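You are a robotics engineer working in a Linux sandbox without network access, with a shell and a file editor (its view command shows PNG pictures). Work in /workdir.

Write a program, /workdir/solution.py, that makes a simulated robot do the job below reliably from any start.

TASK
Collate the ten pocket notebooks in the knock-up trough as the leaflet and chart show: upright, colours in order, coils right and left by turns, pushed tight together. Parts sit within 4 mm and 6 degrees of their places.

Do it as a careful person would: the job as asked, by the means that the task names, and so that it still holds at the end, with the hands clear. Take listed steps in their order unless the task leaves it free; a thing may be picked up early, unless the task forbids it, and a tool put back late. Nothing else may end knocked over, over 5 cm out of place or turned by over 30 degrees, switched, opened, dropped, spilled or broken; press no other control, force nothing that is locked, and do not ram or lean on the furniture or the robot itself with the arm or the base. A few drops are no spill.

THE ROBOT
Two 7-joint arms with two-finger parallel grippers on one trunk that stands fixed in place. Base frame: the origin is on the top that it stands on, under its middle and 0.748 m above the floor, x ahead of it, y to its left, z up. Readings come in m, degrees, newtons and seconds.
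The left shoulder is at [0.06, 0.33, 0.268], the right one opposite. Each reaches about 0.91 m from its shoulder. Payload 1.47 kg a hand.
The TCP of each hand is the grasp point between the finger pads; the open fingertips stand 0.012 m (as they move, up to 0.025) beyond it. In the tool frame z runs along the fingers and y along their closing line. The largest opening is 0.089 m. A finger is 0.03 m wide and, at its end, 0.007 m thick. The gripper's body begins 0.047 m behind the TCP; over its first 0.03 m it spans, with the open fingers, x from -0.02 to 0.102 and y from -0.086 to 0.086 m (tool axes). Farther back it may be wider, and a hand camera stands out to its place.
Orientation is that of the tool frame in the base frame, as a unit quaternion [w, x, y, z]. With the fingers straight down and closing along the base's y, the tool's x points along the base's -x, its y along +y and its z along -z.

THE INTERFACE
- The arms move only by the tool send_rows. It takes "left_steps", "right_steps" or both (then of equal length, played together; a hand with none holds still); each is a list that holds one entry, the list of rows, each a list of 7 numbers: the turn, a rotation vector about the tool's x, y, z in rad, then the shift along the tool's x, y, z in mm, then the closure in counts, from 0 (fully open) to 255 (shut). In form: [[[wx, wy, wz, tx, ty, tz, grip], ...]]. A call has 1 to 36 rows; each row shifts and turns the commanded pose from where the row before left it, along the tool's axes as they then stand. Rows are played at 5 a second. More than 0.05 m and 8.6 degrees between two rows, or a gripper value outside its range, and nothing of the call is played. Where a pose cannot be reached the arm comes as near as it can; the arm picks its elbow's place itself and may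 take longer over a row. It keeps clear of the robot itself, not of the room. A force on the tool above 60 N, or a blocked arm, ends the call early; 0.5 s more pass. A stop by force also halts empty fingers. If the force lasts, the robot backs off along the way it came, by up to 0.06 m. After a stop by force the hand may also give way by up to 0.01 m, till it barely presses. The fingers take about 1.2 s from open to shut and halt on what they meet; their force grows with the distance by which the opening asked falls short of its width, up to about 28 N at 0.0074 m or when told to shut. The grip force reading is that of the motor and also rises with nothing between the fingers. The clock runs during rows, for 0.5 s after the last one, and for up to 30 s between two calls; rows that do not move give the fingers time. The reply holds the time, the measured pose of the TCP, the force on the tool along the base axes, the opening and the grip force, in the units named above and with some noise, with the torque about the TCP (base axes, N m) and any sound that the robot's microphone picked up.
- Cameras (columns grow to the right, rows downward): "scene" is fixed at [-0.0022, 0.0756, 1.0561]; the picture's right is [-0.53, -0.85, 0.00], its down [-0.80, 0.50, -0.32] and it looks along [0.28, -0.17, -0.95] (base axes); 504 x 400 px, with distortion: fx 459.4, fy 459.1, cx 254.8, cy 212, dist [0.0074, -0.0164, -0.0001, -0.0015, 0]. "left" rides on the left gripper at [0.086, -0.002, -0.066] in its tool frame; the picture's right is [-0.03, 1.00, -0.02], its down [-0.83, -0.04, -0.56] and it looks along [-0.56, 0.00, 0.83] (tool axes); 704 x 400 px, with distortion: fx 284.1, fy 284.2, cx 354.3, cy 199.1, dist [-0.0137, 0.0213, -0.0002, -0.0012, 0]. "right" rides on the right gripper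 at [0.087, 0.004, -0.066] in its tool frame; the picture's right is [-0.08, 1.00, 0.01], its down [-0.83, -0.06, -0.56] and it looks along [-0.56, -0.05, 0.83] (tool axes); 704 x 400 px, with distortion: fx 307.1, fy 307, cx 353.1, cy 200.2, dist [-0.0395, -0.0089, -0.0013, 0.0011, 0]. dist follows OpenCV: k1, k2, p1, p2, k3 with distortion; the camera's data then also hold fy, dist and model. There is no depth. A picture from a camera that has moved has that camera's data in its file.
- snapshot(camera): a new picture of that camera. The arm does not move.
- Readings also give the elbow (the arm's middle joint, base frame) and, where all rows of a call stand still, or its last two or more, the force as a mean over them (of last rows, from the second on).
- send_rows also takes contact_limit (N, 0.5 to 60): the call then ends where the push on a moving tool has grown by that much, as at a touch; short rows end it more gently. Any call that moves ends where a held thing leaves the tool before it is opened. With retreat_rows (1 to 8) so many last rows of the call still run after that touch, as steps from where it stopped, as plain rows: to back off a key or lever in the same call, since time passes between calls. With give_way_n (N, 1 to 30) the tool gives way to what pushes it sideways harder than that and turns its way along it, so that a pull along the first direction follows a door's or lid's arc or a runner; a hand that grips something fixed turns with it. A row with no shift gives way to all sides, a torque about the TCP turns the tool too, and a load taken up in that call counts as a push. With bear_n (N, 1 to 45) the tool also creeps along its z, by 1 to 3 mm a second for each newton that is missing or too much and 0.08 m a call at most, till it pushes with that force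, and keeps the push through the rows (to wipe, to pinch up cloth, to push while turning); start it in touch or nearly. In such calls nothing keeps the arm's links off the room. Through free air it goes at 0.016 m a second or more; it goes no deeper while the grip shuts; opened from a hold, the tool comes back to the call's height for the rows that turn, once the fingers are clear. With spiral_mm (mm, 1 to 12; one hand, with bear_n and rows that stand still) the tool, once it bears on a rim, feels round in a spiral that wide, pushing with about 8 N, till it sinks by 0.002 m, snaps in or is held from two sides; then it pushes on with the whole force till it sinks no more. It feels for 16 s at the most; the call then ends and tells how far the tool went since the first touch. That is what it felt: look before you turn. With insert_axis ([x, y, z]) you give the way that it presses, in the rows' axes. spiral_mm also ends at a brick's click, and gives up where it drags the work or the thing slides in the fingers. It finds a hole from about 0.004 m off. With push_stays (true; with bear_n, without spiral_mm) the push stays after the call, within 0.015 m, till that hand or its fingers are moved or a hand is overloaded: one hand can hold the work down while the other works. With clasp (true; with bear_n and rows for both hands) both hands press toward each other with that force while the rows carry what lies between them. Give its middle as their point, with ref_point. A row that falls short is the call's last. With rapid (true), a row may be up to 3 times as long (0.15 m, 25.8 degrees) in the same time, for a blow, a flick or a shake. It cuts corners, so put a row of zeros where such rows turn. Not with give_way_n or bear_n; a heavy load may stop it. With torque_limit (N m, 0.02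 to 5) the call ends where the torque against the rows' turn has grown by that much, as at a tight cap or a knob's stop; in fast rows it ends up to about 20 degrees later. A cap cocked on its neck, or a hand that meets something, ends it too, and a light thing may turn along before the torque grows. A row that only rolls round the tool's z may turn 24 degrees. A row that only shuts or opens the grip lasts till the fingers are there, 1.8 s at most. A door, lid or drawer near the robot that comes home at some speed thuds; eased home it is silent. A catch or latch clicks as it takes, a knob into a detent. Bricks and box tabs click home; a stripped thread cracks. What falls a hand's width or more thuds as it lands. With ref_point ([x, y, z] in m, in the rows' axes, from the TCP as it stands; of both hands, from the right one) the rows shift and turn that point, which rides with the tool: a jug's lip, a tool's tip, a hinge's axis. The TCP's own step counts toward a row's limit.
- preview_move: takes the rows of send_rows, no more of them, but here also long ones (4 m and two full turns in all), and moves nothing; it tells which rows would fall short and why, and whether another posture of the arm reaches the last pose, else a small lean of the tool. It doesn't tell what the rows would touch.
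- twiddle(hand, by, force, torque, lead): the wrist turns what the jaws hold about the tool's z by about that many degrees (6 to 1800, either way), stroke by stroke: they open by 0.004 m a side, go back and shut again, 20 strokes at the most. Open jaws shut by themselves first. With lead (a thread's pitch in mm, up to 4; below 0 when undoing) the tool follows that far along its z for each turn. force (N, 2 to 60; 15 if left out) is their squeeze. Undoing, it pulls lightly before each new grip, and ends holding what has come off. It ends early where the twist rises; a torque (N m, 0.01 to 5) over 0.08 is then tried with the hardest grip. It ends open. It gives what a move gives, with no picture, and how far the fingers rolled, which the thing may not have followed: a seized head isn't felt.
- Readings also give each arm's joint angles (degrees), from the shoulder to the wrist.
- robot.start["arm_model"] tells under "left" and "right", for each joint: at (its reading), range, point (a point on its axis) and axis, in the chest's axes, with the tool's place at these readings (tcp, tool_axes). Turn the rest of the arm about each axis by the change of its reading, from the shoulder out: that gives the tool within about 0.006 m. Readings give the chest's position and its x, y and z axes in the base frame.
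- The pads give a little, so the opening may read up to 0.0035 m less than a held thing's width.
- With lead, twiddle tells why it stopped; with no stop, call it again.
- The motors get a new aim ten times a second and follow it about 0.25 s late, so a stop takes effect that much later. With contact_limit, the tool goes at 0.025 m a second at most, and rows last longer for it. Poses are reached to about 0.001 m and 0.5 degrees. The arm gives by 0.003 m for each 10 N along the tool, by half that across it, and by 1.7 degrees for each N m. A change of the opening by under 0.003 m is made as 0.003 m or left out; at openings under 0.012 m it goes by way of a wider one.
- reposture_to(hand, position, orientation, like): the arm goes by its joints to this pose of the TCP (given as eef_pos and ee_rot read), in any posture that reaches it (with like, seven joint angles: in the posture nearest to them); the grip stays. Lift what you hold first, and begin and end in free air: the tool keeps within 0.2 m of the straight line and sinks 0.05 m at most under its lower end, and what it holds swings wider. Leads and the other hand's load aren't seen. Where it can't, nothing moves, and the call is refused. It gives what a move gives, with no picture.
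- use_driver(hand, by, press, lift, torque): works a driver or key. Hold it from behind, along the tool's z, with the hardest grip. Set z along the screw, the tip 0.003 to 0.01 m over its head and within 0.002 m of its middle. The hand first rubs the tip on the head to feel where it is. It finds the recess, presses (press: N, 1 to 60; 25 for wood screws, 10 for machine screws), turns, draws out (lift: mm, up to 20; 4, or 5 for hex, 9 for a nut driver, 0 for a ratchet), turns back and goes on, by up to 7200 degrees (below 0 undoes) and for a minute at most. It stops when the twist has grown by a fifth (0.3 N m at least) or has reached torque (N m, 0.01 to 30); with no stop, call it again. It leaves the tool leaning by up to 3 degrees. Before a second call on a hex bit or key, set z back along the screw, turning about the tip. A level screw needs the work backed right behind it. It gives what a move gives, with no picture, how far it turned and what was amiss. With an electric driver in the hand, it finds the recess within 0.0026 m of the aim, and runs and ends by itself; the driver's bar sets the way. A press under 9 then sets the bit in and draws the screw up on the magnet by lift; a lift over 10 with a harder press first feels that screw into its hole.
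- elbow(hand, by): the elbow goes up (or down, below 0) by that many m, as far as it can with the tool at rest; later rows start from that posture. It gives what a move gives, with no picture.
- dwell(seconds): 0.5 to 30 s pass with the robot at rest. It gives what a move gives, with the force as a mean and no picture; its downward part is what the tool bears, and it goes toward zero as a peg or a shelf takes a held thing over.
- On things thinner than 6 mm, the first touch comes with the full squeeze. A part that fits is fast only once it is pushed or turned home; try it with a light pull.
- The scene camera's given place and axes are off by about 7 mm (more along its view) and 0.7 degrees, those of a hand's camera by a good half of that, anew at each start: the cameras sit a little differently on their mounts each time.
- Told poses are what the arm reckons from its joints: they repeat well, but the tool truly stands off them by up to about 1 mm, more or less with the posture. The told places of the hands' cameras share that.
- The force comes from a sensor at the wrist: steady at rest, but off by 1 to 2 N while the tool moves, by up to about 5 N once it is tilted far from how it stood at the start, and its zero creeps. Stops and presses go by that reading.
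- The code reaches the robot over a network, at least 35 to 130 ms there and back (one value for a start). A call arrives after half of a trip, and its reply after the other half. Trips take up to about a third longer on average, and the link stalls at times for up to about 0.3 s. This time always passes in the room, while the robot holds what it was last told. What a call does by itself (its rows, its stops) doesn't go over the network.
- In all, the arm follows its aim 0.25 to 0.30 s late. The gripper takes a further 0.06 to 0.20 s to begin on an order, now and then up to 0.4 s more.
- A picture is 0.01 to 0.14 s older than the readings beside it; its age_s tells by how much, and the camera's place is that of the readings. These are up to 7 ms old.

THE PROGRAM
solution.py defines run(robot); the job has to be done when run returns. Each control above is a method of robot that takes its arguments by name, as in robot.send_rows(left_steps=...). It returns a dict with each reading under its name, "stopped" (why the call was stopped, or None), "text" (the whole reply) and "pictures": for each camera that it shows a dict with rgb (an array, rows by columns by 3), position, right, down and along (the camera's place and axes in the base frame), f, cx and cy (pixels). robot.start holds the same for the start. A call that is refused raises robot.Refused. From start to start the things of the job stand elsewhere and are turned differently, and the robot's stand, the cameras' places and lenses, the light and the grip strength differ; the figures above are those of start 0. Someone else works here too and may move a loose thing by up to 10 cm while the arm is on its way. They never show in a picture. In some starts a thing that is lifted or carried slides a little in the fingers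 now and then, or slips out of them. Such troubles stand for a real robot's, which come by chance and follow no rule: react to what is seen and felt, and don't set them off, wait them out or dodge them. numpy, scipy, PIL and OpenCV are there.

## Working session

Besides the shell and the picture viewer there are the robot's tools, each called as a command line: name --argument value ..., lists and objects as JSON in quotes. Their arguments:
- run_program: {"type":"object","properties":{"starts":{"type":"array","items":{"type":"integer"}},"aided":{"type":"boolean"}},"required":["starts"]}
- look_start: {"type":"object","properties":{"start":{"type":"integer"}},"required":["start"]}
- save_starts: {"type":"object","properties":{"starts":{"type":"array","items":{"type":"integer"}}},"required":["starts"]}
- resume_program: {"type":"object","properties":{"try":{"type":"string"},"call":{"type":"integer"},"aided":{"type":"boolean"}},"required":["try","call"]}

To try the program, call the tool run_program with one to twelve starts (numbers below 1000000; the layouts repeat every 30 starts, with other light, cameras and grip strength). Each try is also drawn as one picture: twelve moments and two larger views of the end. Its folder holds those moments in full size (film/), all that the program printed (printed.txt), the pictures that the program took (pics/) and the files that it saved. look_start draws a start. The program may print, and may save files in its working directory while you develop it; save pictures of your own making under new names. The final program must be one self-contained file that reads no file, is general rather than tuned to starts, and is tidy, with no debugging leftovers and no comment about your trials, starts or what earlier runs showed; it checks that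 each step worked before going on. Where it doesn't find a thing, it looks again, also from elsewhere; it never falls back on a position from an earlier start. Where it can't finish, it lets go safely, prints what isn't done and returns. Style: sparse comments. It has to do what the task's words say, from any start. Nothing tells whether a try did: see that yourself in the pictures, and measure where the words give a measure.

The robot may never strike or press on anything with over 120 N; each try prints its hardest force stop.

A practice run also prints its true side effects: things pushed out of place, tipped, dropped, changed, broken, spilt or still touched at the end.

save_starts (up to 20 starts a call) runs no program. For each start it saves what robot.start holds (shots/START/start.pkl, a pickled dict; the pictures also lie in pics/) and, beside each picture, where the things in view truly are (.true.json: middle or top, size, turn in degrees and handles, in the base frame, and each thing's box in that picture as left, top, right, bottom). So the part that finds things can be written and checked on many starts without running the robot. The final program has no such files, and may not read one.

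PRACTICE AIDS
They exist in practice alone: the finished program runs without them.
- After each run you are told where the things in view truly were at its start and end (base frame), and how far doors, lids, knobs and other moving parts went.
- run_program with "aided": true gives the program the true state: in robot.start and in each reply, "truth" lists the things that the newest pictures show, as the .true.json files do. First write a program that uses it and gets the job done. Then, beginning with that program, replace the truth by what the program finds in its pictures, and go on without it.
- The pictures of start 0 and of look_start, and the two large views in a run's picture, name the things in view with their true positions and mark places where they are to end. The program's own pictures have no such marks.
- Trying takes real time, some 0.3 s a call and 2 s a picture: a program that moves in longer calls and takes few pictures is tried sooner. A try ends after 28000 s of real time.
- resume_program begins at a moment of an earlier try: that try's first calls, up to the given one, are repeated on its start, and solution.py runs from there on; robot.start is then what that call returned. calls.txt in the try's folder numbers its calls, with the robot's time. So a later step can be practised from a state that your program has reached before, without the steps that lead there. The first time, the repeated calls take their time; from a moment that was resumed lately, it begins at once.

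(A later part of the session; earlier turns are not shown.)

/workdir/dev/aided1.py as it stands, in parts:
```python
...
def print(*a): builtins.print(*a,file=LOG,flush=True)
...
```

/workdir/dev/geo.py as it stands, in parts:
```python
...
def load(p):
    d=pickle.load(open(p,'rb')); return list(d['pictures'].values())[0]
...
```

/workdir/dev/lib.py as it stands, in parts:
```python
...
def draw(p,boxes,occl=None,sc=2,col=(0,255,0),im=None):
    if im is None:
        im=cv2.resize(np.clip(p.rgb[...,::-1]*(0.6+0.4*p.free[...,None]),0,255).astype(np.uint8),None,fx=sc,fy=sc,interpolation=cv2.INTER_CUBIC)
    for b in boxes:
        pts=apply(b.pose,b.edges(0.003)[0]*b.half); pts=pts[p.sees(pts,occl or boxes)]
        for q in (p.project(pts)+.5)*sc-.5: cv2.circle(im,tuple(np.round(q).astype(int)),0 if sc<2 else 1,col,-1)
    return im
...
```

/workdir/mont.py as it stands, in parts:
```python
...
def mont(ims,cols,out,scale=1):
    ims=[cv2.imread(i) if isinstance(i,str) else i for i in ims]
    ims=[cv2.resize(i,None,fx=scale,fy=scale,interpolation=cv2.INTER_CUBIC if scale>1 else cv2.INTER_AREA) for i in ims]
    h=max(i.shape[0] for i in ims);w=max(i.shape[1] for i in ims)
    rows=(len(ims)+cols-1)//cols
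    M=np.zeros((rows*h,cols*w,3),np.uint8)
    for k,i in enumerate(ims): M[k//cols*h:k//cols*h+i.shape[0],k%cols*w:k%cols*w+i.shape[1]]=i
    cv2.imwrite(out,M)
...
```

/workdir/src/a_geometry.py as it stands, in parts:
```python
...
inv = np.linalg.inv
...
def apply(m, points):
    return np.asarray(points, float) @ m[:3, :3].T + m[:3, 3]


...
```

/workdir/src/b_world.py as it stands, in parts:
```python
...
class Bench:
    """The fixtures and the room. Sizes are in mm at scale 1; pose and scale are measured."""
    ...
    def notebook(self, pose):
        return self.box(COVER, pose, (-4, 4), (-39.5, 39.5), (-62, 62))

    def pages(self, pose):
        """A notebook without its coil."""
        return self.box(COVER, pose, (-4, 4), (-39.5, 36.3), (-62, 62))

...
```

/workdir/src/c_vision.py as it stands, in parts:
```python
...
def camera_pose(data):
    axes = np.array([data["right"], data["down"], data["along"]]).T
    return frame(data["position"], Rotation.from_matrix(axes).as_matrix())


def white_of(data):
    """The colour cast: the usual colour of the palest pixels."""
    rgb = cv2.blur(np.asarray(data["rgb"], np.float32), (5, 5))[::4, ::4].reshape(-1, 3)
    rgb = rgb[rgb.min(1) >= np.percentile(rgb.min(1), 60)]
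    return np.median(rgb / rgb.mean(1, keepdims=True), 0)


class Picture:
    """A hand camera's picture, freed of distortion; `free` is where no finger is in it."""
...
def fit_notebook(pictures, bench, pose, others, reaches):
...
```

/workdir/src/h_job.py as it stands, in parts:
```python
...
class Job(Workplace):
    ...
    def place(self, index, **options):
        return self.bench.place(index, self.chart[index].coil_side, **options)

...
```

run_program --starts '[0,25,9,12]' --aided true

```text
start 0: the program ran to its end; ended at 317 s after 202 calls; force stops 0; side effects: none; picture: runs/011_start0/film.png
truly, at the start (base frame, m): pocket notebook middle [0.308, 0.08, 0.066], turned -97.0 degrees; pocket notebook middle [0.348, 0.076, 0.066], turned -97.0 degrees; pocket notebook middle [0.389, 0.071, 0.066], turned -97.0 degrees; pocket notebook middle [0.227, 0.09, 0.066], turned -97.0 degrees; pocket notebook middle [0.181, -0.308, 0.066], turned -97.0 degrees; pocket notebook middle [0.222, -0.312, 0.066], turned -97.0 degrees; pocket notebook middle [0.262, -0.317, 0.066], turned -97.0 degrees; pocket notebook middle [0.303, -0.322, 0.066], turned -97.0 degrees; pocket notebook middle [0.267, 0.085, 0.066], turned -97.0 degrees; pocket notebook middle [0.344, -0.326, 0.066], turned -97.0 degrees; collating chart middle [0.525, -0.372, 0.196], turned -97.0 degrees; leaflet middle [0.573, 0.045, 0.201], turned -97.0 degrees
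truly, at the end (base frame, m): pocket notebook middle [0.278, -0.117, 0.097], turned -96.0 degrees; pocket notebook middle [0.286, -0.119, 0.094], turned 84.0 degrees; pocket notebook middle [0.294, -0.118, 0.091], turned -96.0 degrees; pocket notebook middle [0.263, -0.116, 0.103], turned -96.0 degrees; pocket notebook middle [0.301, -0.121, 0.089], turned 84.0 degrees; pocket notebook middle [0.316, -0.123, 0.083], turned 83.0 degrees; pocket notebook middle [0.324, -0.124, 0.08], turned -97.0 degrees; pocket notebook middle [0.332, -0.123, 0.077], turned 83.0 degrees; pocket notebook middle [0.27, -0.118, 0.1], turned 84.0 degrees; pocket notebook middle [0.309, -0.123, 0.086], turned -96.0 degrees

start 25: the program ran to its end; ended at 332 s after 206 calls; force stops 0; side effects: none; picture: runs/011_start25/film.png
truly, at the start (base frame, m): pocket notebook middle [0.144, 0.161, 0.069], turned -54.0 degrees; pocket notebook middle [0.176, 0.184, 0.069], turned -54.0 degrees; pocket notebook middle [0.208, 0.208, 0.069], turned -54.0 degrees; pocket notebook middle [0.08, 0.113, 0.069], turned -54.0 degrees; pocket notebook middle [0.317, -0.209, 0.069], turned -54.0 degrees; pocket notebook middle [0.349, -0.185, 0.069], turned -54.0 degrees; pocket notebook middle [0.381, -0.162, 0.069], turned -54.0 degrees; pocket notebook middle [0.414, -0.138, 0.069], turned -54.0 degrees; pocket notebook middle [0.112, 0.137, 0.069], turned -54.0 degrees; pocket notebook middle [0.446, -0.114, 0.069], turned -54.0 degrees; leaflet middle [0.367, 0.315, 0.203], turned -53.0 degrees; collating chart middle [0.606, -0.02, 0.202], turned -52.0 degrees
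truly, at the end (base frame, m): pocket notebook middle [0.257, -0.004, 0.1], turned -54.0 degrees; pocket notebook middle [0.263, 0.001, 0.097], turned 126.0 degrees; pocket notebook middle [0.27, 0.003, 0.094], turned -54.0 degrees; pocket notebook middle [0.245, -0.013, 0.105], turned -54.0 degrees; pocket notebook middle [0.275, 0.01, 0.091], turned 126.0 degrees; pocket notebook middle [0.288, 0.018, 0.086], turned 126.0 degrees; pocket notebook middle [0.294, 0.022, 0.083], turned -54.0 degrees; pocket notebook middle [0.299, 0.028, 0.08], turned 126.0 degrees; pocket notebook middle [0.251, -0.009, 0.102], turned 126.0 degrees; pocket notebook middle [0.281, 0.015, 0.089], turned -54.0 degrees

start 9: the program ran to its end; ended at 337 s after 208 calls; force stops 0; side effects: none; picture: runs/011_start9/film.png
truly, at the start (base frame, m): pocket notebook middle [0.224, 0.204, 0.075], turned -78.0 degrees; pocket notebook middle [0.266, 0.213, 0.075], turned -78.0 degrees; pocket notebook middle [0.307, 0.222, 0.075], turned -78.0 degrees; pocket notebook middle [0.141, 0.185, 0.075], turned -78.0 degrees; pocket notebook middle [0.227, -0.205, 0.075], turned -78.0 degrees; pocket notebook middle [0.269, -0.196, 0.075], turned -78.0 degrees; pocket notebook middle [0.31, -0.187, 0.075], turned -78.0 degrees; pocket notebook middle [0.352, -0.178, 0.075], turned -78.0 degrees; pocket notebook middle [0.182, 0.194, 0.075], turned -78.0 degrees; pocket notebook middle [0.394, -0.169, 0.075], turned -78.0 degrees; leaflet middle [0.489, 0.257, 0.214], turned -78.0 degrees; collating chart middle [0.58, -0.153, 0.212], turned -78.0 degrees
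truly, at the end (base frame, m): pocket notebook middle [0.263, 0.008, 0.108], turned -78.0 degrees; pocket notebook middle [0.271, 0.009, 0.105], turned 102.0 degrees; pocket notebook middle [0.279, 0.011, 0.102], turned -78.0 degrees; pocket notebook middle [0.247, 0.005, 0.113], turned -78.0 degrees; pocket notebook middle [0.287, 0.013, 0.099], turned 102.0 degrees; pocket notebook middle [0.303, 0.016, 0.093], turned 102.0 degrees; pocket notebook middle [0.311, 0.016, 0.09], turned -78.0 degrees; pocket notebook middle [0.318, 0.018, 0.087], turned 102.0 degrees; pocket notebook middle [0.256, 0.004, 0.11], turned 102.0 degrees; pocket notebook middle [0.294, 0.016, 0.096], turned -78.0 degrees

start 12: the program ran to its end; ended at 326 s after 204 calls; force stops 0; side effects: none; picture: runs/011_start12/film.png
truly, at the start (base frame, m): pocket notebook middle [0.296, 0.076, 0.069], turned -96.0 degrees; pocket notebook middle [0.335, 0.072, 0.069], turned -96.0 degrees; pocket notebook middle [0.375, 0.068, 0.069], turned -96.0 degrees; pocket notebook middle [0.217, 0.084, 0.069], turned -96.0 degrees; pocket notebook middle [0.178, -0.314, 0.069], turned -96.0 degrees; pocket notebook middle [0.217, -0.318, 0.069], turned -96.0 degrees; pocket notebook middle [0.257, -0.322, 0.069], turned -96.0 degrees; pocket notebook middle [0.296, -0.326, 0.069], turned -96.0 degrees; pocket notebook middle [0.256, 0.08, 0.069], turned -96.0 degrees; pocket notebook middle [0.336, -0.33, 0.069], turned -96.0 degrees; leaflet middle [0.564, 0.045, 0.216], turned -96.0 degrees; collating chart middle [0.523, -0.373, 0.202], turned -96.0 degrees
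truly, at the end (base frame, m): pocket notebook middle [0.272, -0.123, 0.1], turned -96.0 degrees; pocket notebook middle [0.279, -0.125, 0.097], turned 84.0 degrees; pocket notebook middle [0.287, -0.123, 0.095], turned -96.0 degrees; pocket notebook middle [0.257, -0.121, 0.106], turned -96.0 degrees; pocket notebook middle [0.294, -0.126, 0.092], turned 84.0 degrees; pocket notebook middle [0.309, -0.128, 0.086], turned 84.0 degrees; pocket notebook middle [0.317, -0.129, 0.084], turned -96.0 degrees; pocket notebook middle [0.324, -0.127, 0.081], turned 84.0 degrees; pocket notebook middle [0.265, -0.123, 0.103], turned 84.0 degrees; pocket notebook middle [0.302, -0.126, 0.089], turned -96.0 degrees
```

```bash
cd /workdir; for s in 0 25 9 12; do echo == $s; grep -E "REFUSED|preview|push|cpu" runs/011_start$s/log.txt | cut -c1-230; done;  grep placed runs/011_start9/log.txt runs/011_start12/log.txt -h| cut -c1-64; sed -n '1,4p;14,52p' runs/011_start12/log.txt | cut -c1-150
```

```text
== 0
push 40 [1. 0. 0.] True -0.0019415455443241268
cpu 8.704988812000002
== 25
push 40 [1. 0. 0.] True -0.0008962500961978261
cpu 8.447462934
== 9
push 40 [1. 0. 0.] True -0.002340795478120308
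cpu 8.881405703
== 12
push 40 [1. 0. 0.] True -0.0017269754130922951
cpu 10.183584858
placed 0 [ 0.5  1.7  1.3 -2.7  7.8  3.4] 0.972972972972973
placed 1 [-0.3 -1.8  0.8  0.5 -3.4 -0.9] 0.9361702127659575
placed 2 [-0.   0.1  0.1 -1.3  1.5 -3.9] 1.0
placed 3 [-0.8  1.   0.5 -3.2  0.4 -3.2] 0.9772727272727273
placed 4 [ 0.8  0.2  1.3 -1.2  0.2  0. ] 0.9772727272727273
placed 5 [ 0.5 -0.4 -0.1 -0.2  1.2 -1.3] 0.9375
placed 6 [0.9 1.3 1.6 2.9 6.9 0.2] 0.9534883720930233
placed 7 [ 0.3  0.5  0.2 -3.3  0.4 -9.2] 0.9772727272727273
placed 8 [ -0.    1.1   0.7  21.1  11.  -20.5] 0.896551724137931
placed 9 [-0.9  0.3  0.6  0.8 -5.1 -2.5] 0.725
placed 0 [ 3.  -0.   3.3  3.9 23.5  2.2] 0.9302325581395349
placed 1 [ -2.1  -1.2   0.1  -6.7  66.9 -11.3] 0.977777777777777
placed 2 [  0.6   0.7  -0.    1.7 -30.1  -5.6] 0.951219512195121
placed 3 [ -0.2   0.    0.4 -22.1  10.4 -29.9] 0.947368421052631
placed 4 [ 0.1 -0.7  0.2 -5.3 -9.7 -1.2] 0.9545454545454546
placed 5 [ 0.6  0.3 -0.3 -2.5 18.6 -4. ] 0.8378378378378378
placed 6 [  0.3   0.5  -0.6   2.4 -30.3  -8.9] 0.896551724137931
placed 7 [ -1.2   1.5   2.  -16.4   1.1 -29.4] 0.727272727272727
placed 8 [ 1.1 -0.3  1.5 -7.2  4.5  0.5] 0.8837209302325582
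placed 9 [  0.4   1.    0.2 -18.7   5.3 -26.1] 0.9
1 send_r l 1.4 [463.  -5. 357.] [  30.   10.   11.   84.   -2.   86. -139.] F [-0.1, -0.1, 0.0] o 0.0889 
2 repost l 5.1 [342. 133. 764.] [ 30.   0.   6.  24.  -0. 115.   0.] F [0.5, 0.2, -0.5] o 0.0889 
3 repost r 11.2 [231. -50. 395.] [  58.  -26.    1.  114.    0.   93. -120.] F [0.1, -0.1, 0.1] o 0.0889 
4 snap 0
14 snap 5
15 repost r 31.8 [ 119. -146.  395.] [  26.  -40.   -0.  129.  -25.   80. -113.] F [0.0, 0.5, 0.0] o 0.0889 
16 snap 6
17 send_r r 34.0 [ 119. -146.  395.] [  26.  -40.   -0.  129.  -25.   80. -113.] F [0.0, 0.4, 0.0] o 0.0228 
18 repost r 35.5 [  35. -200.  185.] [  1. -52.   0. 163.   0.  67. -84.] F [0.1, 0.1, -0.2] o 0.0228 
20 send_r r 36.4 [  35. -200.  170.] [  1. -51.   0. 165.  -0.  64. -83.] F [-0.1, 0.3, -0.3] o 0.0228 
21 send_r r 38.8 [  36. -200.  126.] [  1. -46.  -0. 171.  -0.  54. -83.] F [0.0, 0.1, 0.0] o 0.0228 
22 send_r r 40.1 [  36. -200.  125.] [  1. -46.  -0. 171.  -0.  54. -83.] F [0.0, 0.1, 0.1] o 0.008 
23 send_r r 41.5 [  36. -201.  170.] [  1. -51.  -1. 165.  -1.  64. -83.] F [0.1, 0.1, -0.7] o 0.008 
24 send_r r 42.7 [  36. -200.  273.] [  1. -52.   0. 149.  -0.  81. -83.] F [0.1, 0.1, -0.6] o 0.008 
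25 repost r 47.8 [ 80.  -0. 283.] [ 26. -16.   2. 121.   7.  84. 123.] F [-0.1, -0.4, -0.5] o 0.008 
27 send_r r 48.9 [ 65.   0. 212.] [ 26. -15.   4. 133.   8.  73. 123.] F [0.1, 0.0, -0.4] o 0.008 
28 send_r r 52.9 [ 50.   0. 139.] [ 27. -12.   6. 142.  10.  60. 122.] F [-0.1, -0.2, 0.9] o 0.008 stopped in row 3 (right hand): the force on the too
29 send_r r 53.9 [ 53.  -0. 139.] [ 27. -12.   5. 142.  10.  59. 121.] F [-0.6, 0.4, -0.2] o 0.008 
30 send_r r 54.9 [ 53.  -0. 139.] [ 27. -12.   6. 143.  10.  59. 122.] F [-0.1, 0.0, 0.1] o 0.0148 
31 send_r r 56.8 [ 62.  -1. 178.] [ 26. -14.   5. 138.   9.  66. 122.] F [-0.1, 0.0, -0.2] o 0.0148 
32 send_r r 57.8 [ 61.  -0. 229.] [ 25. -17.   5. 132.   9.  75. 123.] F [0.2, 0.0, -0.1] o 0.0148 
33 repost r 59.4 [  1.  -4. 213.] [ 21. -53.  36. 160.   6.  54. 144.] F [-0.2, 0.3, -0.2] o 0.0148 
34 snap 7
placed 0 [ 3.  -0.   3.3  3.9 23.5  2.2] 0.9302325581395349
35 send_r r 60.5 [  1.  -3. 214.] [ 21. -53.  36. 160.   6.  54. 144.] F [0.0, 0.3, 0.0] o 0.0228 
36 repost r 65.8 [  -6. -200.  185.] [  3. -64.  -1. 168.  -1.  75. -81.] F [0.2, 0.1, 0.0] o 0.0228 
38 send_r r 66.7 [  -5. -200.  170.] [  3. -64.  -0. 170.  -1.  72. -81.] F [0.0, 0.2, 0.0] o 0.0228 
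39 send_r r 69.2 [  -4. -201.  125.] [  3. -61.  -1. 176.  -1.  63. -81.] F [0.1, 0.0, 0.1] o 0.0228 
40 send_r r 70.6 [  -4. -201.  125.] [  3. -61.  -1. 176.  -1.  63. -81.] F [0.2, 0.0, 0.0] o 0.008 
41 send_r r 72.0 [  -3. -200.  170.] [  4. -63.  -1. 170.  -1.  72. -81.] F [0.1, -0.1, -0.7] o 0.008 
42 send_r r 73.3 [  -4. -200.  274.] [  4. -62.  -0. 152.  -1.  87. -81.] F [0.3, 0.2, -0.5] o 0.008 
43 repost r 75.0 [ 72.   1. 286.] [ 29. -16.   0. 122.   7.  85. -56.] F [-0.3, -0.3, -0.7] o 0.008 
45 send_r r 76.1 [ 57.  -1. 215.] [ 30. -17.   2. 134.   8.  73. -56.] F [-0.1, 0.4, -0.5] o 0.008 
46 send_r r 80.2 [ 42.  -0. 141.] [ 30. -14.   3. 144.   9.  59. -57.] F [0.1, -0.4, 0.6] o 0.008 stopped in row 3 (right hand): the force on the tool
47 send_r r 81.2 [ 45.  -1. 140.] [ 30. -13.   3. 143.   9.  60. -57.] F [-2.3, -0.5, 0.6] o 0.008 
48 send_r r 82.2 [ 45.  -0. 141.] [ 30. -13.   3. 143.   9.  60. -57.] F [-1.9, -0.1, 1.9] o 0.0144 
49 send_r r 83.8 [ 54.  -1. 180.] [ 30. -15.   2. 138.   8.  67. -57.] F [-0.1, 0.2, 0.0] o 0.0148 
50 send_r r 84.9 [ 55.  -1. 230.] [ 29. -18.   2. 132.   8.  75. -56.] F [0.2, 0.1, -0.2] o 0.0148 
51 repost r 86.6 [-26.   3. 207.] [ 60. -51.   1. 165. -24.  55. -10.] F [0.1, 0.1, 0.0] o 0.0148 
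52 snap 8
placed 1 [ -2.1  -1.2   0.1  -6.7  66.9 -11.3] 0.9777777777777777
53 send_r r 89.2 [-25.   3. 207.] [ 60. -51.   1. 164. -24.  55. -10.] F [0.2, 0.1, 0.0] o 0.0228 
54 repost r 90.7 [ -45. -156.  182.] [ 37. -60.  -0. 166. -12.  83. -45.] F [0.2, 0.2, 0.1] o 0.0228 
```

```bash
cd /workdir; cat >> dev/lib.py <<'E'
def snap(run,n,E=None):
    d=pickle.load(open(f'/workdir/runs/{run}/s{n}.pkl','rb'))
    p=Picture(d['data'],camera_pose(d['data'])@inv(d['camera']),d['opening'],d['E'] if E is None else E,white_of(d['data']) if d['white'] is None else d['white']); p.d=d
    p.bench=d['bench'] and Bench(*d['bench']); p.truth=[t for t in d['truth'] or [] if t['name']=='pocket notebook']; return p
E
cat > dev/v4.py <<'E'
from lib import *
ims=[]
for n in (7,8,9,14):
    p=snap('011_start12',n); b=p.bench; k=n-7
    t=min([t for t in p.truth if abs(apply(inv(b.trough),t['centre'])[1])<.05],key=lambda t:apply(inv(b.trough),t['centre'])[0]); P=b.place(k,1 if k%2 else -1)
    print(apply(inv(P),t['centre'])*1000,t['tilt'])
    oth=b.fixtures+[b.notebook(b.place(i,1)) for i in range(k)]
    N,q=fit_notebook([p],b,P,oth,(5,4,3,2,2))
    im=draw(p,[b.pages(N)],oth+[b.pages(N)],sc=1); ims.append(im)
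mont(ims,2,'v/a.png')
E
python3 dev/v4.py
```

```text
[ 0.8 -1.1  0.3] 20
[-3.2 -0.9 -0.2] 24
[1.9 1.4 0.5] 22
[-0.7  0.   0.3] 21
```

View /workdir/v/a.png

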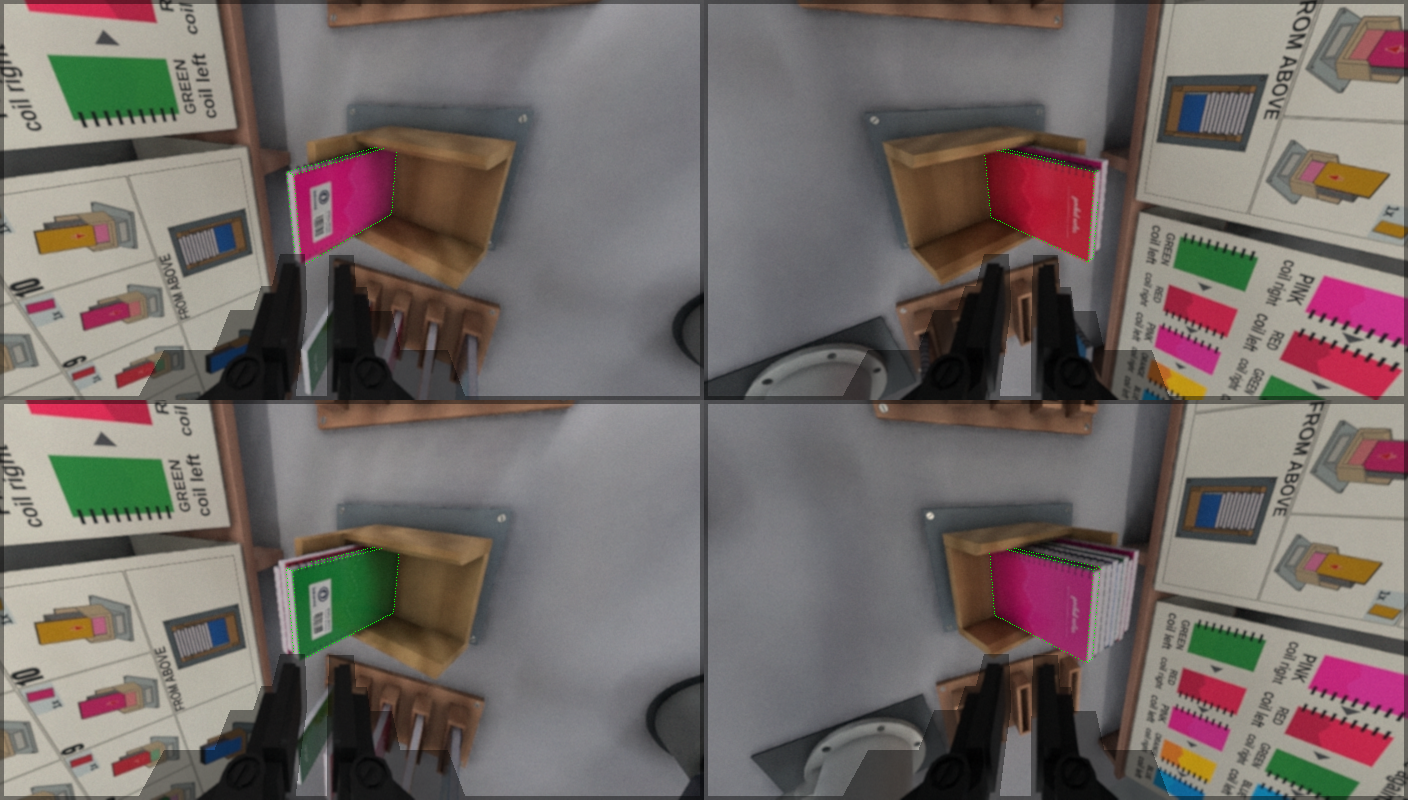

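run_program --starts '[31,32,33,34,35,36,37,38,40,41,43,14]' --aided true

```text
start 31: the program ran to its end; ended at 352 s after 203 calls; force stops 0; side effects: none; picture: runs/012_start31/film.png
truly, at the start (base frame, m): pocket notebook middle [0.378, 0.217, 0.061], turned -96.0 degrees; pocket notebook middle [0.415, 0.212, 0.061], turned -96.0 degrees; pocket notebook middle [0.452, 0.208, 0.061], turned -96.0 degrees; pocket notebook middle [0.304, 0.225, 0.061], turned -96.0 degrees; pocket notebook middle [0.26, -0.173, 0.061], turned -96.0 degrees; pocket notebook middle [0.297, -0.177, 0.061], turned -96.0 degrees; pocket notebook middle [0.334, -0.181, 0.061], turned -96.0 degrees; pocket notebook middle [0.372, -0.185, 0.061], turned -96.0 degrees; pocket notebook middle [0.341, 0.221, 0.061], turned -96.0 degrees; pocket notebook middle [0.409, -0.189, 0.061], turned -96.0 degrees; collating chart middle [0.594, -0.23, 0.195], turned -95.0 degrees; leaflet middle [0.643, 0.182, 0.206], turned -96.0 degrees
truly, at the end (base frame, m): pocket notebook middle [0.349, 0.018, 0.09], turned -96.0 degrees; pocket notebook middle [0.356, 0.018, 0.087], turned 84.0 degrees; pocket notebook middle [0.363, 0.016, 0.085], turned -96.0 degrees; pocket notebook middle [0.335, 0.021, 0.095], turned -96.0 degrees; pocket notebook middle [0.37, 0.015, 0.082], turned 84.0 degrees; pocket notebook middle [0.384, 0.014, 0.077], turned 84.0 degrees; pocket notebook middle [0.391, 0.014, 0.074], turned -96.0 degrees; pocket notebook middle [0.398, 0.014, 0.072], turned 84.0 degrees; pocket notebook middle [0.342, 0.019, 0.092], turned 84.0 degrees; pocket notebook middle [0.377, 0.015, 0.08], turned -96.0 degrees

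start 32: the program ran to its end; ended at 317 s after 202 calls; force stops 0; side effects: none; picture: runs/012_start32/film.png
truly, at the start (base frame, m): pocket notebook middle [0.35, 0.139, 0.062], turned -97.0 degrees; pocket notebook middle [0.388, 0.135, 0.062], turned -97.0 degrees; pocket notebook middle [0.426, 0.13, 0.062], turned -97.0 degrees; pocket notebook middle [0.275, 0.148, 0.062], turned -97.0 degrees; pocket notebook middle [0.226, -0.249, 0.062], turned -97.0 degrees; pocket notebook middle [0.264, -0.253, 0.062], turned -97.0 degrees; pocket notebook middle [0.301, -0.258, 0.062], turned -97.0 degrees; pocket notebook middle [0.339, -0.262, 0.062], turned -97.0 degrees; pocket notebook middle [0.313, 0.144, 0.062], turned -97.0 degrees; pocket notebook middle [0.377, -0.267, 0.062], turned -97.0 degrees; collating chart middle [0.564, -0.315, 0.204], turned -97.0 degrees; leaflet middle [0.615, 0.099, 0.203], turned -95.0 degrees
truly, at the end (base frame, m): pocket notebook middle [0.32, -0.057, 0.091], turned -97.0 degrees; pocket notebook middle [0.327, -0.058, 0.088], turned 83.0 degrees; pocket notebook middle [0.334, -0.06, 0.086], turned -97.0 degrees; pocket notebook middle [0.305, -0.056, 0.096], turned -97.0 degrees; pocket notebook middle [0.341, -0.06, 0.083], turned 83.0 degrees; pocket notebook middle [0.355, -0.063, 0.078], turned 83.0 degrees; pocket notebook middle [0.362, -0.063, 0.075], turned -97.0 degrees; pocket notebook middle [0.369, -0.065, 0.073], turned 83.0 degrees; pocket notebook middle [0.312, -0.058, 0.094], turned 83.0 degrees; pocket notebook middle [0.348, -0.061, 0.081], turned -97.0 degrees

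start 33: the program ran to its end; ended at 311 s after 206 calls; force stops 0; side effects: none; picture: runs/012_start33/film.png
truly, at the start (base frame, m): pocket notebook middle [0.349, 0.13, 0.071], turned -93.0 degrees; pocket notebook middle [0.39, 0.127, 0.071], turned -93.0 degrees; pocket notebook middle [0.432, 0.125, 0.071], turned -93.0 degrees; pocket notebook middle [0.266, 0.134, 0.071], turned -93.0 degrees; pocket notebook middle [0.243, -0.265, 0.071], turned -93.0 degrees; pocket notebook middle [0.284, -0.267, 0.071], turned -93.0 degrees; pocket notebook middle [0.325, -0.27, 0.071], turned -93.0 degrees; pocket notebook middle [0.367, -0.272, 0.071], turned -93.0 degrees; pocket notebook middle [0.308, 0.132, 0.071], turned -93.0 degrees; pocket notebook middle [0.408, -0.275, 0.071], turned -93.0 degrees; collating chart middle [0.591, -0.31, 0.205], turned -93.0 degrees; leaflet middle [0.615, 0.109, 0.209], turned -93.0 degrees
truly, at the end (base frame, m): pocket notebook middle [0.33, -0.07, 0.103], turned -93.0 degrees; pocket notebook middle [0.338, -0.071, 0.1], turned 87.0 degrees; pocket notebook middle [0.346, -0.07, 0.098], turned -93.0 degrees; pocket notebook middle [0.315, -0.068, 0.109], turned -93.0 degrees; pocket notebook middle [0.353, -0.072, 0.095], turned 87.0 degrees; pocket notebook middle [0.369, -0.072, 0.089], turned 87.0 degrees; pocket notebook middle [0.377, -0.073, 0.086], turned -93.0 degrees; pocket notebook middle [0.385, -0.074, 0.083], turned 87.0 degrees; pocket notebook middle [0.322, -0.07, 0.106], turned 87.0 degrees; pocket notebook middle [0.361, -0.072, 0.092], turned -93.0 degrees

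start 34: the program ran to its end; ended at 278 s after 178 calls; force stops 0; side effects: none; picture: runs/012_start34/film.png
truly, at the start (base frame, m): pocket notebook middle [0.208, 0.153, 0.071], turned -77.0 degrees; pocket notebook middle [0.247, 0.162, 0.071], turned -77.0 degrees; pocket notebook middle [0.285, 0.171, 0.071], turned -77.0 degrees; pocket notebook middle [0.13, 0.135, 0.071], turned -77.0 degrees; pocket notebook middle [0.219, -0.255, 0.071], turned -77.0 degrees; pocket notebook middle [0.258, -0.246, 0.071], turned -77.0 degrees; pocket notebook middle [0.297, -0.237, 0.071], turned -77.0 degrees; pocket notebook middle [0.336, -0.228, 0.071], turned -77.0 degrees; pocket notebook middle [0.169, 0.144, 0.071], turned -77.0 degrees; pocket notebook middle [0.375, -0.219, 0.071], turned -77.0 degrees; leaflet middle [0.467, 0.209, 0.2], turned -78.0 degrees; collating chart middle [0.563, -0.202, 0.211], turned -77.0 degrees
truly, at the end (base frame, m): pocket notebook middle [0.246, -0.044, 0.102], turned -77.0 degrees; pocket notebook middle [0.253, -0.043, 0.099], turned 103.0 degrees; pocket notebook middle [0.26, -0.04, 0.097], turned -77.0 degrees; pocket notebook middle [0.13, 0.135, 0.071], turned -77.0 degrees; pocket notebook middle [0.268, -0.038, 0.094], turned 103.0 degrees; pocket notebook middle [0.283, -0.036, 0.088], turned 103.0 degrees; pocket notebook middle [0.289, -0.032, 0.086], turned -77.0 degrees; pocket notebook middle [0.297, -0.033, 0.083], turned 103.0 degrees; pocket notebook middle [0.167, 0.143, 0.071], turned -77.0 degrees; pocket notebook middle [0.275, -0.036, 0.091], turned -77.0 degrees; leaflet middle [0.467, 0.209, 0.2], turned -78.0 degrees; collating chart middle [0.563, -0.202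, 0.211], turned -77.0 degrees
MISHAP a notebook slipped out of the fingers

start 35: the program ran to its end; ended at 332 s after 206 calls; force stops 0; side effects: none; picture: runs/012_start35/film.png
truly, at the start (base frame, m): pocket notebook middle [0.354, 0.229, 0.068], turned -103.0 degrees; pocket notebook middle [0.392, 0.221, 0.068], turned -103.0 degrees; pocket notebook middle [0.43, 0.212, 0.068], turned -103.0 degrees; pocket notebook middle [0.277, 0.247, 0.068], turned -103.0 degrees; pocket notebook middle [0.188, -0.143, 0.068], turned -103.0 degrees; pocket notebook middle [0.226, -0.152, 0.068], turned -103.0 degrees; pocket notebook middle [0.265, -0.161, 0.068], turned -103.0 degrees; pocket notebook middle [0.303, -0.169, 0.068], turned -103.0 degrees; pocket notebook middle [0.315, 0.238, 0.068], turned -103.0 degrees; pocket notebook middle [0.342, -0.178, 0.068], turned -103.0 degrees; collating chart middle [0.523, -0.245, 0.208], turned -103.0 degrees; leaflet middle [0.616, 0.165, 0.204], turned -103.0 degrees
truly, at the end (base frame, m): pocket notebook middle [0.306, 0.036, 0.098], turned -103.0 degrees; pocket notebook middle [0.313, 0.032, 0.095], turned 77.0 degrees; pocket notebook middle [0.32, 0.033, 0.093], turned -103.0 degrees; pocket notebook middle [0.291, 0.039, 0.104], turned -103.0 degrees; pocket notebook middle [0.327, 0.029, 0.09], turned 77.0 degrees; pocket notebook middle [0.342, 0.027, 0.085], turned 77.0 degrees; pocket notebook middle [0.349, 0.026, 0.082], turned -103.0 degrees; pocket notebook middle [0.356, 0.022, 0.079], turned 77.0 degrees; pocket notebook middle [0.298, 0.037, 0.101], turned 77.0 degrees; pocket notebook middle [0.335, 0.029, 0.087], turned -103.0 degrees

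start 36: the program ran to its end; ended at 304 s after 202 calls; force stops 0; side effects: none; picture: runs/012_start36/film.png
truly, at the start (base frame, m): pocket notebook middle [0.334, 0.151, 0.064], turned -98.0 degrees; pocket notebook middle [0.374, 0.145, 0.064], turned -98.0 degrees; pocket notebook middle [0.415, 0.139, 0.064], turned -98.0 degrees; pocket notebook middle [0.252, 0.162, 0.064], turned -98.0 degrees; pocket notebook middle [0.197, -0.234, 0.064], turned -98.0 degrees; pocket notebook middle [0.238, -0.24, 0.064], turned -98.0 degrees; pocket notebook middle [0.278, -0.245, 0.064], turned -98.0 degrees; pocket notebook middle [0.319, -0.251, 0.064], turned -98.0 degrees; pocket notebook middle [0.293, 0.156, 0.064], turned -98.0 degrees; pocket notebook middle [0.36, -0.257, 0.064], turned -98.0 degrees; collating chart middle [0.54, -0.307, 0.204], turned -98.0 degrees; leaflet middle [0.6, 0.1, 0.192], turned -101.0 degrees
truly, at the end (base frame, m): pocket notebook middle [0.299, -0.046, 0.096], turned -98.0 degrees; pocket notebook middle [0.306, -0.048, 0.093], turned 82.0 degrees; pocket notebook middle [0.314, -0.048, 0.091], turned -98.0 degrees; pocket notebook middle [0.283, -0.044, 0.102], turned -98.0 degrees; pocket notebook middle [0.322, -0.05, 0.088], turned 82.0 degrees; pocket notebook middle [0.337, -0.051, 0.082], turned 82.0 degrees; pocket notebook middle [0.344, -0.054, 0.079], turned -98.0 degrees; pocket notebook middle [0.352, -0.053, 0.076], turned 82.0 degrees; pocket notebook middle [0.291, -0.045, 0.099], turned 82.0 degrees; pocket notebook middle [0.329, -0.05, 0.085], turned -98.0 degrees

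start 37: the program ran to its end; ended at 331 s after 202 calls; force stops 0; side effects: none; picture: runs/012_start37/film.png
truly, at the start (base frame, m): pocket notebook middle [0.23, 0.181, 0.071], turned -76.0 degrees; pocket notebook middle [0.269, 0.191, 0.071], turned -76.0 degrees; pocket notebook middle [0.307, 0.201, 0.071], turned -76.0 degrees; pocket notebook middle [0.154, 0.162, 0.071], turned -76.0 degrees; pocket notebook middle [0.254, -0.226, 0.071], turned -76.0 degrees; pocket notebook middle [0.292, -0.216, 0.071], turned -76.0 degrees; pocket notebook middle [0.33, -0.206, 0.071], turned -76.0 degrees; pocket notebook middle [0.368, -0.196, 0.071], turned -76.0 degrees; pocket notebook middle [0.192, 0.171, 0.071], turned -76.0 degrees; pocket notebook middle [0.407, -0.186, 0.071], turned -76.0 degrees; leaflet middle [0.493, 0.244, 0.213], turned -76.0 degrees; collating chart middle [0.595, -0.155, 0.198], turned -76.0 degrees
truly, at the end (base frame, m): pocket notebook middle [0.277, -0.014, 0.101], turned -76.0 degrees; pocket notebook middle [0.284, -0.012, 0.098], turned 104.0 degrees; pocket notebook middle [0.291, -0.01, 0.096], turned -76.0 degrees; pocket notebook middle [0.262, -0.016, 0.107], turned -76.0 degrees; pocket notebook middle [0.299, -0.009, 0.093], turned 104.0 degrees; pocket notebook middle [0.313, -0.004, 0.088], turned 104.0 degrees; pocket notebook middle [0.32, -0.001, 0.085], turned -76.0 degrees; pocket notebook middle [0.327, 0.0, 0.082], turned 104.0 degrees; pocket notebook middle [0.27, -0.015, 0.104], turned 104.0 degrees; pocket notebook middle [0.305, -0.005, 0.09], turned -76.0 degrees

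start 38: the program ran to its end; ended at 123 s after 72 calls; force stops 0; side effects: none; picture: runs/012_start38/film.png
truly, at the start (base frame, m): pocket notebook middle [0.317, 0.049, 0.065], turned -94.0 degrees; pocket notebook middle [0.358, 0.046, 0.065], turned -94.0 degrees; pocket notebook middle [0.399, 0.043, 0.065], turned -94.0 degrees; pocket notebook middle [0.21, -0.345, 0.065], turned -94.0 degrees; pocket notebook middle [0.251, -0.348, 0.065], turned -94.0 degrees; pocket notebook middle [0.292, -0.351, 0.065], turned -94.0 degrees; pocket notebook middle [0.332, -0.353, 0.065], turned -94.0 degrees; pocket notebook middle [0.276, 0.051, 0.065], turned -94.0 degrees; pocket notebook middle [0.373, -0.356, 0.065], turned -94.0 degrees; collating chart middle [0.567, -0.384, 0.193], turned -94.0 degrees; leaflet middle [0.583, 0.027, 0.202], turned -94.0 degrees
truly, at the end (base frame, m): pocket notebook middle [0.317, 0.049, 0.065], turned -94.0 degrees; pocket notebook middle [0.358, 0.046, 0.065], turned -94.0 degrees; pocket notebook middle [0.399, 0.043, 0.065], turned -94.0 degrees; pocket notebook middle [0.235, 0.054, 0.065], turned -94.0 degrees; pocket notebook middle [0.21, -0.345, 0.065], turned -94.0 degrees; pocket notebook middle [0.403, -0.259, 0.034], turned 67.0 degrees; pocket notebook middle [0.341, -0.153, 0.08], turned -94.0 degrees; pocket notebook middle [0.35, -0.155, 0.077], turned 86.0 degrees; pocket notebook middle [0.276, 0.051, 0.065], turned -94.0 degrees; pocket notebook middle [0.373, -0.356, 0.065], turned -94.0 degrees; leaflet middle [0.583, 0.027, 0.202], turned -94.0 degrees; collating chart middle [0.567, -0.384, 0.193], turned -94.0 degrees
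MISHAP a notebook slipped out of the fingers

start 40: the program ran to its end; ended at 331 s after 202 calls; force stops 0; side effects: none; picture: runs/012_start40/film.png
truly, at the start (base frame, m): pocket notebook middle [0.294, 0.183, 0.071], turned -98.0 degrees; pocket notebook middle [0.334, 0.177, 0.071], turned -98.0 degrees; pocket notebook middle [0.373, 0.172, 0.071], turned -98.0 degrees; pocket notebook middle [0.215, 0.195, 0.071], turned -98.0 degrees; pocket notebook middle [0.157, -0.201, 0.071], turned -98.0 degrees; pocket notebook middle [0.197, -0.207, 0.071], turned -98.0 degrees; pocket notebook middle [0.236, -0.213, 0.071], turned -98.0 degrees; pocket notebook middle [0.276, -0.218, 0.071], turned -98.0 degrees; pocket notebook middle [0.254, 0.189, 0.071], turned -98.0 degrees; pocket notebook middle [0.316, -0.224, 0.071], turned -98.0 degrees; collating chart middle [0.5, -0.276, 0.217], turned -98.0 degrees; leaflet middle [0.561, 0.139, 0.198], turned -98.0 degrees
truly, at the end (base frame, m): pocket notebook middle [0.261, -0.014, 0.102], turned -98.0 degrees; pocket notebook middle [0.269, -0.016, 0.1], turned 82.0 degrees; pocket notebook middle [0.276, -0.016, 0.097], turned -98.0 degrees; pocket notebook middle [0.246, -0.011, 0.108], turned -98.0 degrees; pocket notebook middle [0.284, -0.019, 0.094], turned 82.0 degrees; pocket notebook middle [0.299, -0.02, 0.089], turned 82.0 degrees; pocket notebook middle [0.306, -0.022, 0.086], turned -98.0 degrees; pocket notebook middle [0.313, -0.023, 0.083], turned 82.0 degrees; pocket notebook middle [0.254, -0.014, 0.105], turned 82.0 degrees; pocket notebook middle [0.291, -0.018, 0.091], turned -98.0 degrees

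start 41: the program ran to its end; ended at 320 s after 202 calls; force stops 0; side effects: none; picture: runs/012_start41/film.png
truly, at the start (base frame, m): pocket notebook middle [0.331, 0.177, 0.064], turned -80.0 degrees; pocket notebook middle [0.368, 0.184, 0.064], turned -80.0 degrees; pocket notebook middle [0.404, 0.19, 0.064], turned -80.0 degrees; pocket notebook middle [0.257, 0.164, 0.064], turned -80.0 degrees; pocket notebook middle [0.325, -0.23, 0.064], turned -80.0 degrees; pocket notebook middle [0.362, -0.223, 0.064], turned -80.0 degrees; pocket notebook middle [0.399, -0.217, 0.064], turned -80.0 degrees; pocket notebook middle [0.436, -0.21, 0.064], turned -80.0 degrees; pocket notebook middle [0.294, 0.171, 0.064], turned -80.0 degrees; pocket notebook middle [0.473, -0.204, 0.064], turned -80.0 degrees; collating chart middle [0.663, -0.18, 0.195], turned -80.0 degrees; leaflet middle [0.599, 0.207, 0.199], turned -82.0 degrees
truly, at the end (base frame, m): pocket notebook middle [0.358, -0.02, 0.093], turned -80.0 degrees; pocket notebook middle [0.366, -0.021, 0.091], turned 100.0 degrees; pocket notebook middle [0.372, -0.018, 0.088], turned -80.0 degrees; pocket notebook middle [0.345, -0.024, 0.098], turned -80.0 degrees; pocket notebook middle [0.379, -0.018, 0.086], turned 100.0 degrees; pocket notebook middle [0.393, -0.015, 0.081], turned 100.0 degrees; pocket notebook middle [0.4, -0.013, 0.078], turned -80.0 degrees; pocket notebook middle [0.407, -0.013, 0.075], turned 100.0 degrees; pocket notebook middle [0.352, -0.023, 0.096], turned 100.0 degrees; pocket notebook middle [0.386, -0.016, 0.083], turned -80.0 degrees

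start 43: the program crashed; ended at 230 s after 143 calls; force stops 0; side effects: ten red is still touched; picture: runs/012_start43/film.png
truly, at the start (base frame, m): pocket notebook middle [0.323, 0.181, 0.076], turned -97.0 degrees; pocket notebook middle [0.366, 0.175, 0.076], turned -97.0 degrees; pocket notebook middle [0.409, 0.17, 0.076], turned -97.0 degrees; pocket notebook middle [0.237, 0.192, 0.076], turned -97.0 degrees; pocket notebook middle [0.186, -0.205, 0.076], turned -97.0 degrees; pocket notebook middle [0.229, -0.21, 0.076], turned -97.0 degrees; pocket notebook middle [0.272, -0.216, 0.076], turned -97.0 degrees; pocket notebook middle [0.315, -0.222, 0.076], turned -97.0 degrees; pocket notebook middle [0.28, 0.186, 0.076], turned -97.0 degrees; pocket notebook middle [0.358, -0.227, 0.076], turned -97.0 degrees; collating chart middle [0.539, -0.281, 0.21], turned -98.0 degrees; leaflet middle [0.591, 0.141, 0.214], turned -97.0 degrees
truly, at the end (base frame, m): pocket notebook middle [0.323, 0.181, 0.076], turned -97.0 degrees; pocket notebook middle [0.321, -0.019, 0.256], turned 82.0 degrees; pocket notebook middle [0.309, -0.02, 0.103], turned -97.0 degrees; pocket notebook middle [0.237, 0.192, 0.076], turned -97.0 degrees; pocket notebook middle [0.318, -0.021, 0.1], turned 83.0 degrees; pocket notebook middle [0.334, -0.024, 0.095], turned 83.0 degrees; pocket notebook middle [0.342, -0.022, 0.092], turned -97.0 degrees; pocket notebook middle [0.35, -0.026, 0.089], turned 83.0 degrees; pocket notebook middle [0.28, 0.186, 0.076], turned -97.0 degrees; pocket notebook middle [0.326, -0.021, 0.098], turned -97.0 degrees; leaflet middle [0.591, 0.141, 0.214], turned -97.0 degrees; collating chart middle [0.539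, -0.281, 0.21], turned -98.0 degrees
Traceback (most recent call last):
  File "solution.py", line 980, in run
    try: _run(Proxy(robot))
         ~~~~^^^^^^^^^^^^^^
  File "solution.py", line 937, in run
    job.collate_next()
    ~~~~~~~~~~~~~~~~^^
  File "solution.py", line 904, in collate_next
    raise Stuck("no insert")
<run_path>.Stuck: no insert

start 14: the program ran to its end; ended at 83 s after 52 calls; force stops 0; side effects: none; picture: runs/012_start14/film.png
truly, at the start (base frame, m): pocket notebook middle [0.163, 0.182, 0.07], turned -58.0 degrees; pocket notebook middle [0.197, 0.203, 0.07], turned -58.0 degrees; pocket notebook middle [0.231, 0.224, 0.07], turned -58.0 degrees; pocket notebook middle [0.095, 0.139, 0.07], turned -58.0 degrees; pocket notebook middle [0.306, -0.2, 0.07], turned -58.0 degrees; pocket notebook middle [0.34, -0.179, 0.07], turned -58.0 degrees; pocket notebook middle [0.374, -0.158, 0.07], turned -58.0 degrees; pocket notebook middle [0.408, -0.137, 0.07], turned -58.0 degrees; pocket notebook middle [0.129, 0.161, 0.07], turned -58.0 degrees; pocket notebook middle [0.442, -0.116, 0.07], turned -58.0 degrees; leaflet middle [0.396, 0.32, 0.215], turned -58.0 degrees; collating chart middle [0.617, -0.037, 0.204], turned -58.0 degrees
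truly, at the end (base frame, m): pocket notebook middle [0.163, 0.182, 0.07], turned -58.0 degrees; pocket notebook middle [0.197, 0.203, 0.07], turned -58.0 degrees; pocket notebook middle [0.231, 0.224, 0.07], turned -58.0 degrees; pocket notebook middle [0.095, 0.139, 0.07], turned -58.0 degrees; pocket notebook middle [0.306, -0.2, 0.07], turned -58.0 degrees; pocket notebook middle [0.34, -0.179, 0.07], turned -58.0 degrees; pocket notebook middle [0.374, -0.16, 0.07], turned -58.0 degrees; pocket notebook middle [0.31, 0.038, 0.082], turned 122.0 degrees; pocket notebook middle [0.129, 0.161, 0.07], turned -58.0 degrees; pocket notebook middle [0.442, -0.116, 0.07], turned -58.0 degrees; leaflet middle [0.396, 0.32, 0.215], turned -58.0 degrees; collating chart middle [0.617, -0.037, 0.204], turned -58.0 degrees
MISHAP a notebook slipped out of the fingers
```

```bash
cd /workdir; grep -hE "REFUSED|preview" runs/012_start*/log.txt | cut -c1-200 | head; tail -16 runs/012_start43/log.txt | cut -c1-135; for s in 34 38 14; do grep -B2 MISHAP runs/012_start$s/log.txt | cut -c1-150; done; grep -h push runs/012*/log.txt | cut -c1-32 | tr '\n' ' '; cat > dev/v4.py <<'E'
from lib import *
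mont([draw(snap('012_start38',n),[],sc=1) for n in (9,11,12)]+[sorted(glob.glob('runs/012_start43/film/*'))[-1]],2,'v/a.png')
E
python3 dev/v4.py
```

```text
202 reposture_to right [ 35.   0.   0.  25.   0. 115.   0.] REFUSED it found no way there; nothing moved
placed 5 [ 1.2  0.1  0.1 -5.5  3.1 -8.4] 1.0
127 send_r r 203.1 [  3.  60. 223.] [  55.   13.    2.   98.   -3.   90. -110.] F [0.0, 0.1, -0.1] o 0.0224 
128 repost r 205.8 [ 39. 200. 196.] [ 60.  23.  -0.  90.  -1.  66. -23.] F [0.0, -0.1, -0.2] o 0.0224 
130 send_r r 207.5 [ 38. 200. 181.] [ 60.  24.  -0.  92.  -2.  64. -22.] F [0.0, 0.1, 0.1] o 0.0224 
131 send_r r 210.1 [ 40. 201. 136.] [ 60.  27.   0.  95.  -2.  57. -22.] F [0.0, 0.1, 0.0] o 0.0224 
132 send_r r 212.3 [ 40. 200. 136.] [ 59.  27.   0.  95.  -2.  58. -22.] F [0.3, -0.2, 0.0] o 0.0088 
133 send_r r 213.8 [ 39. 199. 183.] [ 59.  23.   1.  92.  -2.  63. -22.] F [-0.1, 0.1, -0.5] o 0.0088 
134 send_r r 215.2 [ 40. 201. 295.] [ 58.  23.   2.  75.  -2.  82. -22.] F [0.2, 0.3, -0.5] o 0.0088 
135 repost r 219.3 [ 38.  -0. 325.] [ 45.  -7.  -2. 106.   9.  88. 139.] F [-0.1, -0.1, -0.8] o 0.0088 
137 send_r r 220.7 [ 21.   1. 243.] [ 45.  -8.  -1. 121.  10.  75. 139.] F [0.0, 0.1, -0.4] o 0.0088 
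138 send_r r 222.6 [ 16.   0. 220.] [ 45.  -7.   0. 124.  10.  72. 139.] F [-0.4, -1.1, -1.4] o 0.0088 stopped in row 2 (right hand): t
139 send_r r 223.4 [ 20.   5. 243.] [ 45.  -8.   0. 120.  10.  74. 139.] F [-0.1, 0.1, -0.7] o 0.0088 
140 send_r r 225.1 [ 18.   5. 228.] [ 45.  -7.   0. 123.  10.  72. 139.] F [0.0, -0.1, 0.5] o 0.0088 stopped in row 1 (right hand): the
141 send_r r 225.9 [ 19.  -5. 242.] [ 44.  -9.   0. 122.  10.  75. 139.] F [-0.3, 0.2, -0.6] o 0.0088 
142 send_r r 228.4 [ 12.  -6. 206.] [ 44.  -8.   1. 127.  10.  68. 138.] F [0.0, 0.6, -0.9] o 0.0088 stopped in row 2 (right hand): the
143 send_r r 229.8 [ 39.   1. 324.] [ 42.  -6.   0. 105.   9.  89. 139.] F [-0.1, 0.1, -0.7] o 0.0088 
166 send_r r 258.2 [-36. 199. 125.] [ 71.  10.   5. 120.   0.  50. 154.] F [0.1, -0.1, 0.0] o 0.008 
167 send_r r 259.6 [-37. 201. 171.] [ 71.   7.   6. 117.   1.  57. 152.] F [0.0, -0.7, -0.3] o 0.0 stopped in row 4 (right hand): the held thing left 
MISHAP a notebook slipped out of the fingers
60 send_r r 101.9 [ -38. -200.  281.] [ -4. -58.  -1. 151.  -1.  89. -91.] F [0.0, 0.0, -0.5] o 0.008 
61 repost r 105.8 [ 50. -64. 305.] [ 17. -26.   5. 128.  -1.  86.  70.] F [0.5, 0.5, -0.1] o 0.0 stopped (right hand): the held thing left the tool; t
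MISHAP a notebook slipped out of the fingers
40 send_r r 66.7 [  -4. -200.  126.] [ 31. -15.  -2. 150.  -1.  43. -92.] F [-0.9, 0.3, 0.7] o 0.0081 
41 send_r r 68.1 [  -3. -200.  171.] [ 31. -20.  -2. 146.  -1.  53. -92.] F [-0.6, 0.1, 0.0] o 0.0 stopped in row 4 (right hand): the held thing left 
MISHAP a notebook slipped out of the fingers
push 40 [1. 0. 0.] True -0.00168 push 40 [1. 0. 0.] True -0.00175 push 40 [1. 0. 0.] True -0.00266 push 40 [1. 0. 0.] True -0.00285 push 40 [1. 0. 0.] True -0.00125 push 40 [1. 0. 0.] True -0.00254 push 40 [1. 0. 0.] True -0.00195 push 40 [1. 0. 0.] True -0.00251 
```

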